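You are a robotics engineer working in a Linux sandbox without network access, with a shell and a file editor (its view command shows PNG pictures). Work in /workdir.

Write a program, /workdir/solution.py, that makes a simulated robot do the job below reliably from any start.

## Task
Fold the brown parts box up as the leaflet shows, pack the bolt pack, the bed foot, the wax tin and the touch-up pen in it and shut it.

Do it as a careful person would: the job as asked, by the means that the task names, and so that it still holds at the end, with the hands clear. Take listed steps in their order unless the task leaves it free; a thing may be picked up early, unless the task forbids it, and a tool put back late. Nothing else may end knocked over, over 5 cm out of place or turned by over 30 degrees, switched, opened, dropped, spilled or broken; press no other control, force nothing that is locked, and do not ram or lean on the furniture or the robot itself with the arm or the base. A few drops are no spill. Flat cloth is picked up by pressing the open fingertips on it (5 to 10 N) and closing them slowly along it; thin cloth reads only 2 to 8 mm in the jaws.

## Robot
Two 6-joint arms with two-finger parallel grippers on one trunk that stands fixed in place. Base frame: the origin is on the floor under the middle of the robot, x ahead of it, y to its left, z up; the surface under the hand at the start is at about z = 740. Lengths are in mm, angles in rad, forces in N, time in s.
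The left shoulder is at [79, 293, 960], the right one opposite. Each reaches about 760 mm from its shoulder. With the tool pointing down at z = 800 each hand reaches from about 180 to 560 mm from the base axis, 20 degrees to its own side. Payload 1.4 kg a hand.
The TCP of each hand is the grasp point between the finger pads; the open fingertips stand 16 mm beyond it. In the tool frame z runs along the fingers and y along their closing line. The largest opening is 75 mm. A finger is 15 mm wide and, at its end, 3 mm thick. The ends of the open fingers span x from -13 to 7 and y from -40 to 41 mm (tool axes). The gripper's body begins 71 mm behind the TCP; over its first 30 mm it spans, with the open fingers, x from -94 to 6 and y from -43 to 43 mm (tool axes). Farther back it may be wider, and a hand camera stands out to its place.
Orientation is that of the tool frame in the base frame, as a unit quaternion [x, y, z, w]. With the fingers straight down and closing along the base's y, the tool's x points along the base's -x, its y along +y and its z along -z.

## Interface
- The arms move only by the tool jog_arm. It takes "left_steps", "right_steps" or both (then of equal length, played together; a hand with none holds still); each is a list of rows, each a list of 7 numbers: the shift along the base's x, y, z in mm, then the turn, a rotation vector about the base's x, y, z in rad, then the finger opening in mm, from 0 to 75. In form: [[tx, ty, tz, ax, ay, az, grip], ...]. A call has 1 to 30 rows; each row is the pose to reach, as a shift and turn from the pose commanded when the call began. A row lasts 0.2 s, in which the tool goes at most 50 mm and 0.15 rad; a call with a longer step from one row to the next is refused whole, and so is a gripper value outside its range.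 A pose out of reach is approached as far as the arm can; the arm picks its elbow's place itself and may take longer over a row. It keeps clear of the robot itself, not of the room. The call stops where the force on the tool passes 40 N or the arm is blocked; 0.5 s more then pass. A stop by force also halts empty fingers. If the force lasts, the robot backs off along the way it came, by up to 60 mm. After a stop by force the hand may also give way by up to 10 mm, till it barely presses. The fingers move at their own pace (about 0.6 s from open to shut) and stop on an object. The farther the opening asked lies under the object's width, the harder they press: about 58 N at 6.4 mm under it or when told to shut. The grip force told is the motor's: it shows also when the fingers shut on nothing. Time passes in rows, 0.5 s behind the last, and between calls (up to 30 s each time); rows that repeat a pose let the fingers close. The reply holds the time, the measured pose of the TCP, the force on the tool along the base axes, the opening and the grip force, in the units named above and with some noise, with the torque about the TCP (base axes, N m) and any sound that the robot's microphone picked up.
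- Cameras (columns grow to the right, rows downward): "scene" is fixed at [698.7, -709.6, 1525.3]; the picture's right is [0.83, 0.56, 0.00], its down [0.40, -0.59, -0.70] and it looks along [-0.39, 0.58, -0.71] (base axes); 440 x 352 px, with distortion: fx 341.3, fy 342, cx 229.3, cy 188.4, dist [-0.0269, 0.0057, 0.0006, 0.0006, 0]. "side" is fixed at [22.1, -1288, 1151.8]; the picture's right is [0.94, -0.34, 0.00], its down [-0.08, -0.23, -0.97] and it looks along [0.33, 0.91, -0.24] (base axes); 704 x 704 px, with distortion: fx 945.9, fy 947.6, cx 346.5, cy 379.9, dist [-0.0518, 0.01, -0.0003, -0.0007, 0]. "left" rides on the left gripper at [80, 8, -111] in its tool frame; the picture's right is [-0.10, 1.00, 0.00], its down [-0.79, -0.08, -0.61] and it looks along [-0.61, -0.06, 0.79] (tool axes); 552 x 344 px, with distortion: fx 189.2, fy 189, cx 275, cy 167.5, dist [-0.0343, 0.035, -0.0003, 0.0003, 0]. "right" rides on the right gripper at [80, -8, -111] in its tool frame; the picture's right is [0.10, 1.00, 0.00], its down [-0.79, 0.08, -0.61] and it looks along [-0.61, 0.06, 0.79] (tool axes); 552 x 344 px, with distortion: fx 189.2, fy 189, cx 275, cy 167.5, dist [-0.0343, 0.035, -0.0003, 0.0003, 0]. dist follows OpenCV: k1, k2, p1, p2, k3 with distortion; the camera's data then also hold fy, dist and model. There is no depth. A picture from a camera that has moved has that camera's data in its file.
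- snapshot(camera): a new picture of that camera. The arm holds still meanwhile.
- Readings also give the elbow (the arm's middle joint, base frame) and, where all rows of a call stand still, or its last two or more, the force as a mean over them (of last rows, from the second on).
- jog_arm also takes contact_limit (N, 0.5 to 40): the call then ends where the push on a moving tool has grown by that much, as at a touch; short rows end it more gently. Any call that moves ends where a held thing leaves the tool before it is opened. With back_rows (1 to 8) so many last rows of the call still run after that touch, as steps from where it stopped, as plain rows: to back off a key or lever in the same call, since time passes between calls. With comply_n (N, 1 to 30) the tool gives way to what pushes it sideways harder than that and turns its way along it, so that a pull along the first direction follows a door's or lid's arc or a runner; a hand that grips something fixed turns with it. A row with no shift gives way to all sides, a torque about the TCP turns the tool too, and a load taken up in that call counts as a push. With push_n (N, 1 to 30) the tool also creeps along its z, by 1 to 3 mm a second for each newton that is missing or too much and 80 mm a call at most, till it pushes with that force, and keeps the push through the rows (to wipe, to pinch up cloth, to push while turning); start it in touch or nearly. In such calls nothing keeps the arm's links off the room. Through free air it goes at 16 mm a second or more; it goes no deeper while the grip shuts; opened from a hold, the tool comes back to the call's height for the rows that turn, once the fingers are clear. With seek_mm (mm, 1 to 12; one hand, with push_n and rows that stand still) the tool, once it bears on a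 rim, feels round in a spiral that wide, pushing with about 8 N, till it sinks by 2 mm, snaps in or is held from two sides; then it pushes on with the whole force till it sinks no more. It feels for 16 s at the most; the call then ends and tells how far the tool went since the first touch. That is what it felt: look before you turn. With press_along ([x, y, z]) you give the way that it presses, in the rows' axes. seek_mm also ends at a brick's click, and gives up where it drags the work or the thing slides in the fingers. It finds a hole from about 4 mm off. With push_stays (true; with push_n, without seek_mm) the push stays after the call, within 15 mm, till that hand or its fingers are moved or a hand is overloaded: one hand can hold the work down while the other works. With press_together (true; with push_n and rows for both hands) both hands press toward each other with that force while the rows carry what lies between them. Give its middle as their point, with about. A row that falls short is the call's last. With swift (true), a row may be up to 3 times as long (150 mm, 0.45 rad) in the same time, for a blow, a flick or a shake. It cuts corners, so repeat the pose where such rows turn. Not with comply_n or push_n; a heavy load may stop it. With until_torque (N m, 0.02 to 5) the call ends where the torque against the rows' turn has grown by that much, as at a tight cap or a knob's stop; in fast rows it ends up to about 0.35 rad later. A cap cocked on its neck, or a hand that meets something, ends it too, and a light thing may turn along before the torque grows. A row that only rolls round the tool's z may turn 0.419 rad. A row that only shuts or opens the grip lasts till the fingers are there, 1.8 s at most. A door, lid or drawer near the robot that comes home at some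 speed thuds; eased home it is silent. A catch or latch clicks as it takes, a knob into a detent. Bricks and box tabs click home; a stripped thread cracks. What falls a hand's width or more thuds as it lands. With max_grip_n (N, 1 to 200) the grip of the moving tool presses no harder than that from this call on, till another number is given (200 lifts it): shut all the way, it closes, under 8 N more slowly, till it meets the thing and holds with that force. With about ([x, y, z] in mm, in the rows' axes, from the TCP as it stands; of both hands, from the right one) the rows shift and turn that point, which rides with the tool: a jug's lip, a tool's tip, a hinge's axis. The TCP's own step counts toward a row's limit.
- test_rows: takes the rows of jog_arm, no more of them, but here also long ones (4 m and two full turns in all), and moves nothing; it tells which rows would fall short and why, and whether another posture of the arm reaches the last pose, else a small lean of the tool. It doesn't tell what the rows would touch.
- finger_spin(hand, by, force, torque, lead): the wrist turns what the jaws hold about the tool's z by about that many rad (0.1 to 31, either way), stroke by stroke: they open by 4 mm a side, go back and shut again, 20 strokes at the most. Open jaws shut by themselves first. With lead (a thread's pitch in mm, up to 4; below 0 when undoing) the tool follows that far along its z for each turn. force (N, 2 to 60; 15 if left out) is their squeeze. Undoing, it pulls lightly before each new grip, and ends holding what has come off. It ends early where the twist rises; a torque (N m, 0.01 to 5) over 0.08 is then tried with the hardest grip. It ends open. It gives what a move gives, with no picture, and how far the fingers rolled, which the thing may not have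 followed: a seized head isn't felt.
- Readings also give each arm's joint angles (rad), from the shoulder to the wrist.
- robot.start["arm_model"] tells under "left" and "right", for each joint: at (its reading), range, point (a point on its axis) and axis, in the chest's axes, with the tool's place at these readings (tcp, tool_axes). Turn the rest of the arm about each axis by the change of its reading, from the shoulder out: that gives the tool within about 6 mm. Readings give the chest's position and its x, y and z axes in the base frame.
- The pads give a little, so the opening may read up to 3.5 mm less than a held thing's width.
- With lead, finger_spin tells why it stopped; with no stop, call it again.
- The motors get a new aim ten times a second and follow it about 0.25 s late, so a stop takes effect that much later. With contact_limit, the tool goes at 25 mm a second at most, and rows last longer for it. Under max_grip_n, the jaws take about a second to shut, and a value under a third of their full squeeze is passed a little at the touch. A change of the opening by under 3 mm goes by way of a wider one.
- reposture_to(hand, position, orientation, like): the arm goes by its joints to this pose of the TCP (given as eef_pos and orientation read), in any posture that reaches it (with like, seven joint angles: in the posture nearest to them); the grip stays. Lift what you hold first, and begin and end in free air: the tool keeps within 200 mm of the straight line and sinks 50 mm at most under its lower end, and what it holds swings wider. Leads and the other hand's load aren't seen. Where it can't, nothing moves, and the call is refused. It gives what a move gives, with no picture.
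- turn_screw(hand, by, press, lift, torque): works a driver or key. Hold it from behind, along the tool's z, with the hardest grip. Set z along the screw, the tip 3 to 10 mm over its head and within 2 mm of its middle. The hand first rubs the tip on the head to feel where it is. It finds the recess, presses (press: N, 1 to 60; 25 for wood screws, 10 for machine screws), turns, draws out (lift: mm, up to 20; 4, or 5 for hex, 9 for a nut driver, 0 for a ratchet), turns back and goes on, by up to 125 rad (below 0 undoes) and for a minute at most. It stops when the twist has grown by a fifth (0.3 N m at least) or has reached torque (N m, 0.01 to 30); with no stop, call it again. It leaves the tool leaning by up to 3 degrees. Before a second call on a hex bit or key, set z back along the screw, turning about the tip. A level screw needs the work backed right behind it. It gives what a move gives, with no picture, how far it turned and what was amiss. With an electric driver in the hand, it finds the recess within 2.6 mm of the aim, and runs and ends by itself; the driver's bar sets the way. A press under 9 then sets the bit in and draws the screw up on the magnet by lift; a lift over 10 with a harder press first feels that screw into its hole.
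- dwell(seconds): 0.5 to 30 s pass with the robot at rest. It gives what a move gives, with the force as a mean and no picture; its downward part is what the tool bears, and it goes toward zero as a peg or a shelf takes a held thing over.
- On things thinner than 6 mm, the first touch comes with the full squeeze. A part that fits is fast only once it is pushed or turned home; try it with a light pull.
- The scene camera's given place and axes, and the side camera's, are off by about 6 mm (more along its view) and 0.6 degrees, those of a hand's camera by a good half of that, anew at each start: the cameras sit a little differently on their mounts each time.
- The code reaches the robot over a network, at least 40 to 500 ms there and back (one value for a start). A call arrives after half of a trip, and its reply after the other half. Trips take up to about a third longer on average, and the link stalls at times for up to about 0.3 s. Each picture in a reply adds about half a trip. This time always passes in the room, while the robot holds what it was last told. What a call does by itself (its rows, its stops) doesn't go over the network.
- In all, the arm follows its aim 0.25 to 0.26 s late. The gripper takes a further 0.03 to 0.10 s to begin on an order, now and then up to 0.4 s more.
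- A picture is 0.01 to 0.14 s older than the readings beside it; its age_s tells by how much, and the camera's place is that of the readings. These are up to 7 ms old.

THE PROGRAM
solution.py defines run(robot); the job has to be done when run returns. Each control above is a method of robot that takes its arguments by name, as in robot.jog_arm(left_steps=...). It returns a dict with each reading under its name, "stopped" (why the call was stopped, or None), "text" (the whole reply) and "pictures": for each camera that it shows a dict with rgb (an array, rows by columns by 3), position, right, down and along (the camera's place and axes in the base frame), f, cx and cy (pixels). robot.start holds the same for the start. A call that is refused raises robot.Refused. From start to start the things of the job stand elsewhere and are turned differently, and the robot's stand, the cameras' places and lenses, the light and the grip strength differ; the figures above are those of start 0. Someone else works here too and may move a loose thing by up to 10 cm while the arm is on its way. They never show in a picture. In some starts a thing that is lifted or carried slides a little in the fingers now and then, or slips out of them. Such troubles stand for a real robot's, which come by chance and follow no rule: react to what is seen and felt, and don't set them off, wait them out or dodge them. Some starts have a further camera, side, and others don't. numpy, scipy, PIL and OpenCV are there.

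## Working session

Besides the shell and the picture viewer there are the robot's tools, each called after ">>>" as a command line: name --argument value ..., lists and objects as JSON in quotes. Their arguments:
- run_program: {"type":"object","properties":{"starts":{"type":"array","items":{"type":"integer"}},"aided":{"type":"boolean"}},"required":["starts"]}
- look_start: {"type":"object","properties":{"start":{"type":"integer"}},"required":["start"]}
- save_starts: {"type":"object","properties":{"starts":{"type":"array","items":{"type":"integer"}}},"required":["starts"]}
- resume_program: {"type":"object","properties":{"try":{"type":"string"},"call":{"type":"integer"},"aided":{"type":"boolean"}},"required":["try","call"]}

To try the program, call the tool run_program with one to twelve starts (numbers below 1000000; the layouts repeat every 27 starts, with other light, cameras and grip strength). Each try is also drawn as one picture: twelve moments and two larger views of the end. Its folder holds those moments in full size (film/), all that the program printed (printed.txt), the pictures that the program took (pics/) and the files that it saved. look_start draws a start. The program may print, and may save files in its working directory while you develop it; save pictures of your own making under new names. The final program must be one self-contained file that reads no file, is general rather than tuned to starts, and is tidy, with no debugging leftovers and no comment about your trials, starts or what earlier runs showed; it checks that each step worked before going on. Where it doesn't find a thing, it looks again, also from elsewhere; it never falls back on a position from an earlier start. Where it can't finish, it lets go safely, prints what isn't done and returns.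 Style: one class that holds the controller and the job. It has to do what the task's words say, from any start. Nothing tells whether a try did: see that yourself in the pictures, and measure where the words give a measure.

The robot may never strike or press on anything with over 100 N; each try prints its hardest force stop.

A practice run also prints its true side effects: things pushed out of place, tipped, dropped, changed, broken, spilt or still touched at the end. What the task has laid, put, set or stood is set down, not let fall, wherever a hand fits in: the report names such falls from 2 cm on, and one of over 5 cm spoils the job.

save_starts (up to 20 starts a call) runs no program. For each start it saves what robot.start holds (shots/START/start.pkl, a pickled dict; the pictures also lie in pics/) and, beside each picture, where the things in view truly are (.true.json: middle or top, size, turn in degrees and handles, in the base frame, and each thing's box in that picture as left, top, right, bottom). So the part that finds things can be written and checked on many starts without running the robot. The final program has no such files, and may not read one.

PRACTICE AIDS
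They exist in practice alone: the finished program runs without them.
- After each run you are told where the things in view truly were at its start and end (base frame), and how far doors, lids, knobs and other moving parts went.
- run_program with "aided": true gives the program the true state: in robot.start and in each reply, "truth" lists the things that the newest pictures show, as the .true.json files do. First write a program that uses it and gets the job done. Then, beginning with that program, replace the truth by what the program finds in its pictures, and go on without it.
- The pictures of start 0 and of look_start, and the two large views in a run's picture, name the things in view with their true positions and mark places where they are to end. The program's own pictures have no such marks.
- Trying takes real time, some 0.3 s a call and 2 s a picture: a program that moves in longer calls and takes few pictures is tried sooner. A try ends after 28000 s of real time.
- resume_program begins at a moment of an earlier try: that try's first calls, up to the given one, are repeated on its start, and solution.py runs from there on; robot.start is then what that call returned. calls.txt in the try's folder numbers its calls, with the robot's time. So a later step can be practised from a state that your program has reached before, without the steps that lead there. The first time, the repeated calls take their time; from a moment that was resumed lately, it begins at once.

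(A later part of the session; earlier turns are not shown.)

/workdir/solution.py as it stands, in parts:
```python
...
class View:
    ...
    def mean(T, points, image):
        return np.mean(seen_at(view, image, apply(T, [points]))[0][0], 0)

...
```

```bash
cd /workdir; cat > contents.py <<'E'
import glob,cv2,numpy as np,os,sys
tiles=[]
for d in sorted(sum((glob.glob(f'runs/{r}_start*') for r in sys.argv[1:]),[])):
    P=sorted(glob.glob(d+'/pics/*.png'),key=lambda f:int(os.path.basename(f).split('_')[0]))[-130:]
    best=(-1,None,None)
    for f in P:
        if 'side' in f: continue
        im=cv2.imread(f); h=cv2.cvtColor(cv2.GaussianBlur(im,(0,0),.8),cv2.COLOR_BGR2HSV).astype(int)
        H,S,V=h[...,0],h[...,1],h[...,2]
        M=[(H>95)&(H<120)&(S>90)&(V>45),(H>38)&(H<80)&(S>90)&(V>30),(H<13)&(S>185)&(V>70)]
        C=[];A=[]
        for m in M:
            n,l,st,c=cv2.connectedComponentsWithStats(m.astype(np.uint8))
            if n<2: break
            k=1+st[1:,4].argmax(); C.append(c[k]); A.append(st[k,4])
        if len(C)<3: continue
        C=np.array(C)
        if np.ptp(C,axis=0).max()>85 or np.linalg.norm(C[2]-C[:2].mean(0))>0.6*np.linalg.norm(C[0]-C[1]): continue
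        s=min(A)
        if s>best[0]: best=(s,f,C.mean(0))
    if best[1] is None: t=np.zeros((240,240,3),np.uint8); print(d,'none')
    else:
        im=cv2.imread(best[1]); r=55 if 'scene' in best[1] else 90
        t=cv2.resize(cv2.getRectSubPix(im,(2*r,2*r),tuple(map(float,best[2]))),(240,240),interpolation=cv2.INTER_CUBIC)
        t=np.clip(t*1.4,0,255).astype(np.uint8)
    cv2.putText(t,d[-3:],(4,18),0,.6,(255,255,255),2); tiles.append(t)
while len(tiles)%6: tiles.append(0*tiles[0])
cv2.imwrite('v/contents.png',np.vstack([np.hstack(tiles[i:i+6]) for i in range(0,len(tiles),6)]))
E
python3 contents.py 089 090; cat runs/089_*/printed.txt runs/090_*/printed.txt | sort | uniq -c; sed -n 2140,2340p solution.py
```

```text
      1 Trouble in folding the side+: the left hand cannot reach far enough.
      1 Trouble in folding the side+: the right hand cannot reach far enough.
      2 Trouble in folding the wing+: the left hand cannot reach far enough.
      1 Trouble in lifting the front ear+: no hand can reach the front ear+.
      1 Trouble in locking the inner wall: the box is no longer where it was.
      2 Trouble in locking the inner wall: the inner wall did not go down.
      1 Trouble in packing the bed foot: an item slipped from the fingers.
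      3 Trouble in packing the bed foot: the bed foot is no longer where it was.
      2 Trouble in packing the touch-up pen: the touch-up pen has moved.
      1 Trouble in packing the wax tin: an item slipped from the fingers.
      1 Trouble in packing the wax tin: the wax tin has moved.
      1 Trouble in putting the bed foot aside: an item slipped from the fingers.
      1 Trouble in putting the bolt pack aside: an item slipped from the fingers.
      1 Trouble in putting the bolt pack aside: the bolt pack has moved.
      1 Trouble in putting the wax tin aside: an item slipped from the fingers.
      2 Trouble in putting the wax tin aside: the wax tin has moved.
        for name in SHAPES:
            self.achieve(f"putting the {name} aside",
                         lambda: name in self.items and self.blank_gap(name, self.items[name]) > 0, Job.put_aside, name)

    # The job

    def draw_back(self, h):
        """Ease off, open the fingers a little and draw a hand back from whatever it touches."""
        for _ in range(2):
            T, opening = self.at(h), self.opening(h)
            balls = self.arm[h].balls(T, opening)
            if lowest(balls) > 32 and (self.box is None or box_gap(balls, self.maps()) > 14):
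                return
            with suppress(Failed):
                self.move({h: T}, {h: min(opening + 20, 75) * (opening > 1)}, hold=1)
                self.move({h: [withdrawn(T, 35), shifted(withdrawn(T, 55), 15 * Z)]}, speed=12)

    def let_go(self):
        for h in sorted(HANDS, key=lambda h: self.opening(h) < 1):
            self.draw_back(h)

    def achieve(self, what, done, step, *args, watch=None, tries=5):
        """Repeat a step until it has had its effect, looking at the watched creases after each go."""
        for attempt in range(tries):
            if done():
                return
            self.attempt = attempt
            try:
                step(self, *args)
            except Failed as trouble:
                print(f"Trouble in {what}: {trouble}.")
                self.let_go()
                self.observe(*watch or ())
                if isinstance(trouble, Cramped) and watch:
                    self.make_room(step, *args)
            else:
                if watch is not None:
                    self.observe(*watch)
        if not done():
            raise Unfinished(what)

    def make_room(self, step, *args):
        """Take the hands back, and slide the box to the nearest pose at which a rehearsal of a step goes through."""
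        def works(box):
            with suppress(Failed):
                if box is self.box or box[0, 3] > self.edge + 50 and self.box_clearance(box) > 0:
                    step(Rehearsal(self, box), *args)
                    return True
            return False
        self.rest_both()
        if works(self.box):
            return
        shifts = np.array(list(product((0, -25, 25, -50, 38), (0, -40, 40), [0], [0], [0], (0, -10, 10))))
        tight = []
        for shift in sorted(shifts, key=lambda shift: np.linalg.norm(shift * (1, 0.7, 0, 0, 0, 3))):
            if works(twisted(self.box, shift)):
                if works(twisted(self.box, 0.7 * shift)):
                    return self.move_box(twisted(self.box, shift), 9)
                tight.append(twisted(self.box, shift))
        if tight:
            self.move_box(tight[0], 6)

    def work_pose(self, x, y, turn, behind, inset, far_side=90):
        """The pose nearest to a liked one at which the blank is clear of the leaflet and the wall."""
        T = frame(rot(Z, turn), (max(x, self.edge + inset), y, TABLE))
        if self.front_hand == "left":
            T = np.diag([1, -1, 1, 1]) @ T
        else:
            T[1, 3] = min(y, self.wall - behind)
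        rim = placed(fold(np.eye(4), {"side+": far_side}), RIM_PANEL, RIM)
        while self.leaflet_gap(np.c_[apply(T, rim), np.full(len(RIM), 8)]) < 0:
            T[0, 3] -= 5
        return T

    def move_box(self, goal, within=16):
        """Slide the box to a pose, or as near to it as it will go."""
        def there():
            miss = twist_to(self.box, goal)
            return np.linalg.norm(miss[:2]) < within and abs(miss[5]) < 4.5
        with suppress(Unfinished):
            self.achieve("sliding the box", there, Job.slide, goal, watch=(), tries=6)

    def bend_to(self, what, names, enough, step, *args, tries=5):
        """Repeat a step until some creases together stay bent by enough."""
        self.achieve(what, lambda: sum(self.angles[name] for name in names) > enough, step, *args, tries=tries,
                     watch=LINKED.get(names[0], names))

    def turn_ears(self, turns, enough, h, spot):
        self.pin(other_hand(h), spot, press=14)
        for name, goal in [turn for turn in turns if self.angles[turn[0]] < enough]:
            self.glance()
            self.turn_ear(name, h, goal)
        self.unpin(other_hand(h))

    def prepare(self):
        self.poses = {name: self.work_pose(*liked) for name, liked in WORK.items()}
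        self.clear_table()

    def fold_sides(self):
        for name in ("side+", "side-"):
            ear = HANDLES[name]
            for _ in range(5):
                if self.angles[name] < 25 and self.angles[ear] < 24:
                    self.move_box(self.poses[name], 16 if self.poses[name][0, 3] > 400 else 9)
                    self.bend_to(f"lifting the {ear}", [ear], 24, Job.pry, ear, tries=9)
                with suppress(Unfinished):
                    self.bend_to(f"folding the {name}", [name], 77, Job.bend, name, tries=2)
            self.bend_to(f"folding the {name}", [name], 77, Job.bend, name, tries=1)

    def fold_ears(self):
        """Turn the ears in; the far back ear twice, since the back wall jams on an ear that is short of square."""
        self.move_box(self.poses["front"])
        front = [("front ear+", 138), ("front ear-", 138)]
        back = [("back ear+", 160), ("back ear+", 160), ("back ear-", 150)]
        for turns, enough, h, spot in ((front, 68, self.front_hand, (-10, 260)), (back, 77, self.lid_hand, (0, -122))):
            ears = list(dict(turns))
            self.achieve("turning the ears in", lambda: all(self.angles[name] >= enough for name in ears),
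                         Job.turn_ears, turns, enough, h, spot, watch=ears, tries=6)

    def fold_front(self):
        h = self.front_hand
        self.move_box(self.poses["front"])
        self.bend_to("raising the front wall", ["front"], 18, Job.lift_front, h)
        self.bend_to("creasing the front wall's top", ["top", "inner"], 45, Job.crease_top, h)
        self.achieve("locking the inner wall", lambda: self.clicks >= 2, Job.lock_front, h,
                     watch=LINKED["top"], tries=7)
        self.locked = True
        self.angles.update(TRAY)
        with suppress(Unfinished):
            self.achieve("spreading the sides", lambda: self.spread, Job.spread_sides, watch=(), tries=3)

    def fold_lid(self):
        """Fold the wings and the flap to just short of square, so that they will pass the walls and yet rub on them."""
        self.move_box(self.poses["lid"])
        for name, liked in (("wing+", 84.5), ("wing-", 84.5), ("flap", 82)):
            self.bend_to(f"folding the {name}", [name], 60, Job.bend, name, 145)
            self.angles[name] = min(self.angles[name] + 4, self.kept[name])
            with suppress(Unfinished):
                self.bend_to(f"sharpening the {name}", [name], liked, Job.sharpen, name, tries=3)
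            self.bend_to(f"sharpening the {name}", [name], 77, Job.sharpen, name, tries=3)

    def fold_back(self):
        self.move_box(self.poses["back"])
        self.bend_to("raising the back wall", ["back"], 30, Job.raise_back)

    def pack_all(self):
        for name in SHAPES:
            self.achieve(f"packing the {name}", lambda: name in self.packed, Job.pack, name, tries=8)

    def shut_lid(self):
        self.rest_both()
        self.observe("back", "lid")
        self.bend_to("shutting the lid", ["back", "lid"], 173, Job.shut, tries=4)
        views = self.look(*self.fixed, *HANDS)
        if self.agreement(views, flap=28) > self.agreement(views) + 20:
            raise Unfinished("the lid's flap sticks out")

    def stages(self):
        return {"looking at the table": self.survey, "making room for the blank": self.prepare,
                "folding the sides up": self.fold_sides, "turning the ears in": self.fold_ears,
                "folding the front wall": self.fold_front, "folding the lid's wings and flap": self.fold_lid,
                "raising the back wall": self.fold_back, "packing": self.pack_all, "shutting the lid": self.shut_lid}

    def run(self):
        """Go through the stages in order; if one cannot be finished, let go and tell what is left."""
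        left = self.stages()
        try:
            for name, stage in self.stages().items():
                stage()
                del left[name]
        except (Failed, Unfinished) as trouble:
            self.let_go()
            self.rest_both()
            print(f"Gave up ({trouble}). Not done: {', '.join(left)}.")


class Rehearsal(Job):
    """A copy of the job that moves nothing; it tells whether the hands would have room for a step."""

    def __init__(self, job, box):
        self.__dict__.update({key: copy(value) for key, value in vars(job).items() if key != "robot"}, box=box)

    def read(self, h):
        return self.aim[h]

    def opening(self, h):
        return max(self.grip[h], 5)

    def move(self, paths, grip=None, **_):
        self.aim.update({h: self.corrected(h, T, -1)
                         for h, path in paths.items() for T in np.reshape(path, (-1, 4, 4))})
        self.grip.update({h: np.ravel(opening)[-1] for h, opening in (grip or {}).items()})

    def glance(self, *_, **__):
        return 1

    wait = confirm = glance


def run(robot):
    Job(robot).run()
```

View /workdir/v/contents.png

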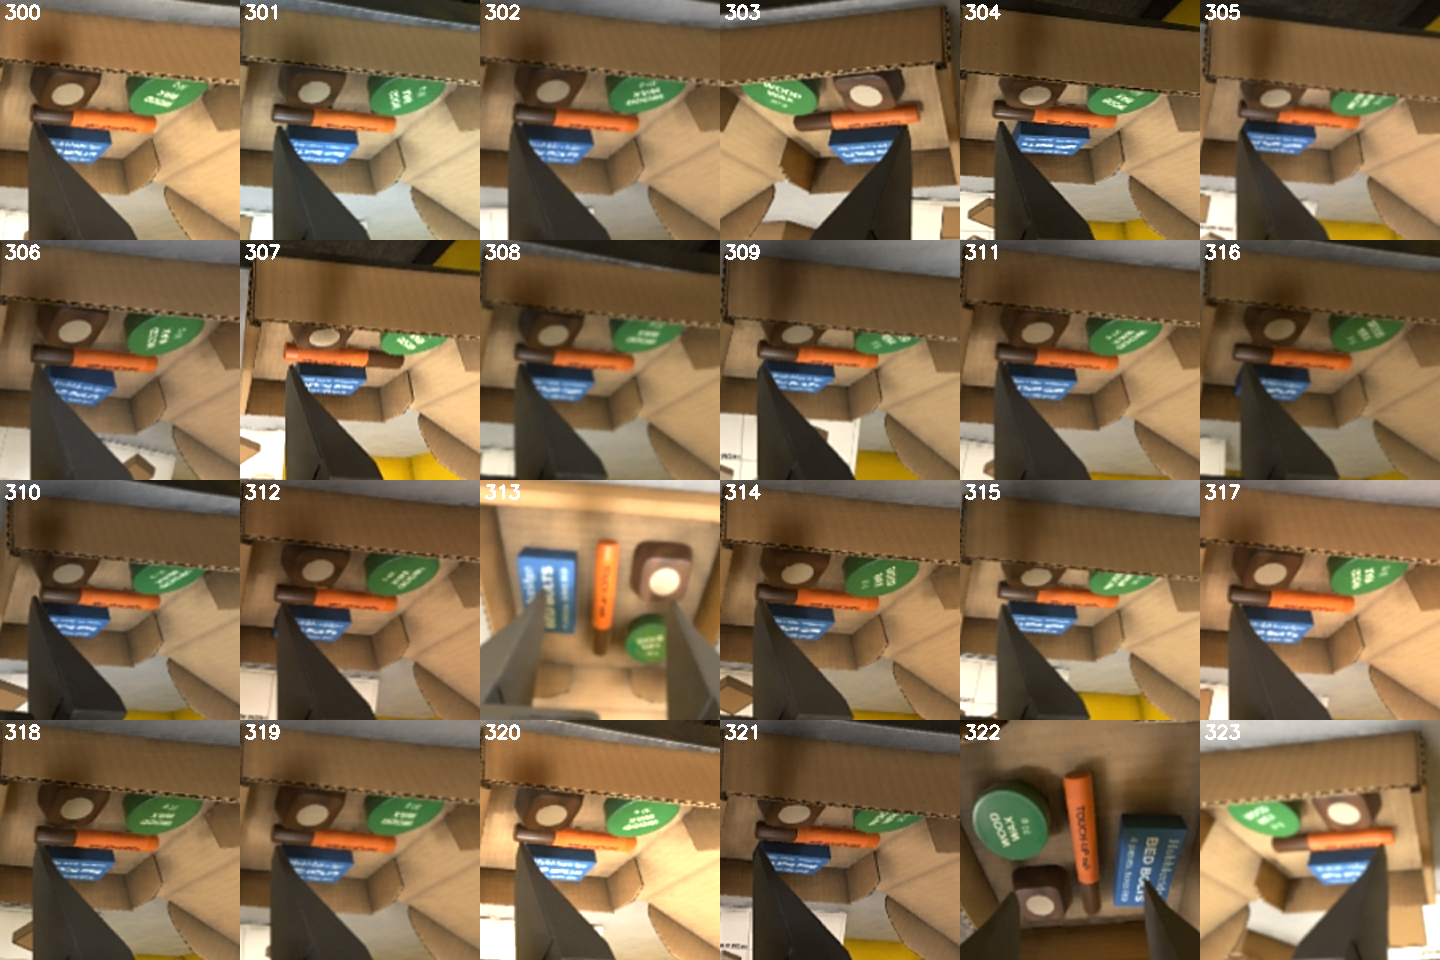

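```bash
cd /workdir; md5sum solution.py runs/089_start300/solution.py runs/090_start323/solution.py; grep -nE "truth|open\(|pickle|imwrite|imread" solution.py
```

```text
ae2b78712d466d6a5213e60132659b12  solution.py
ae2b78712d466d6a5213e60132659b12  runs/089_start300/solution.py
ae2b78712d466d6a5213e60132659b12  runs/090_start323/solution.py
```

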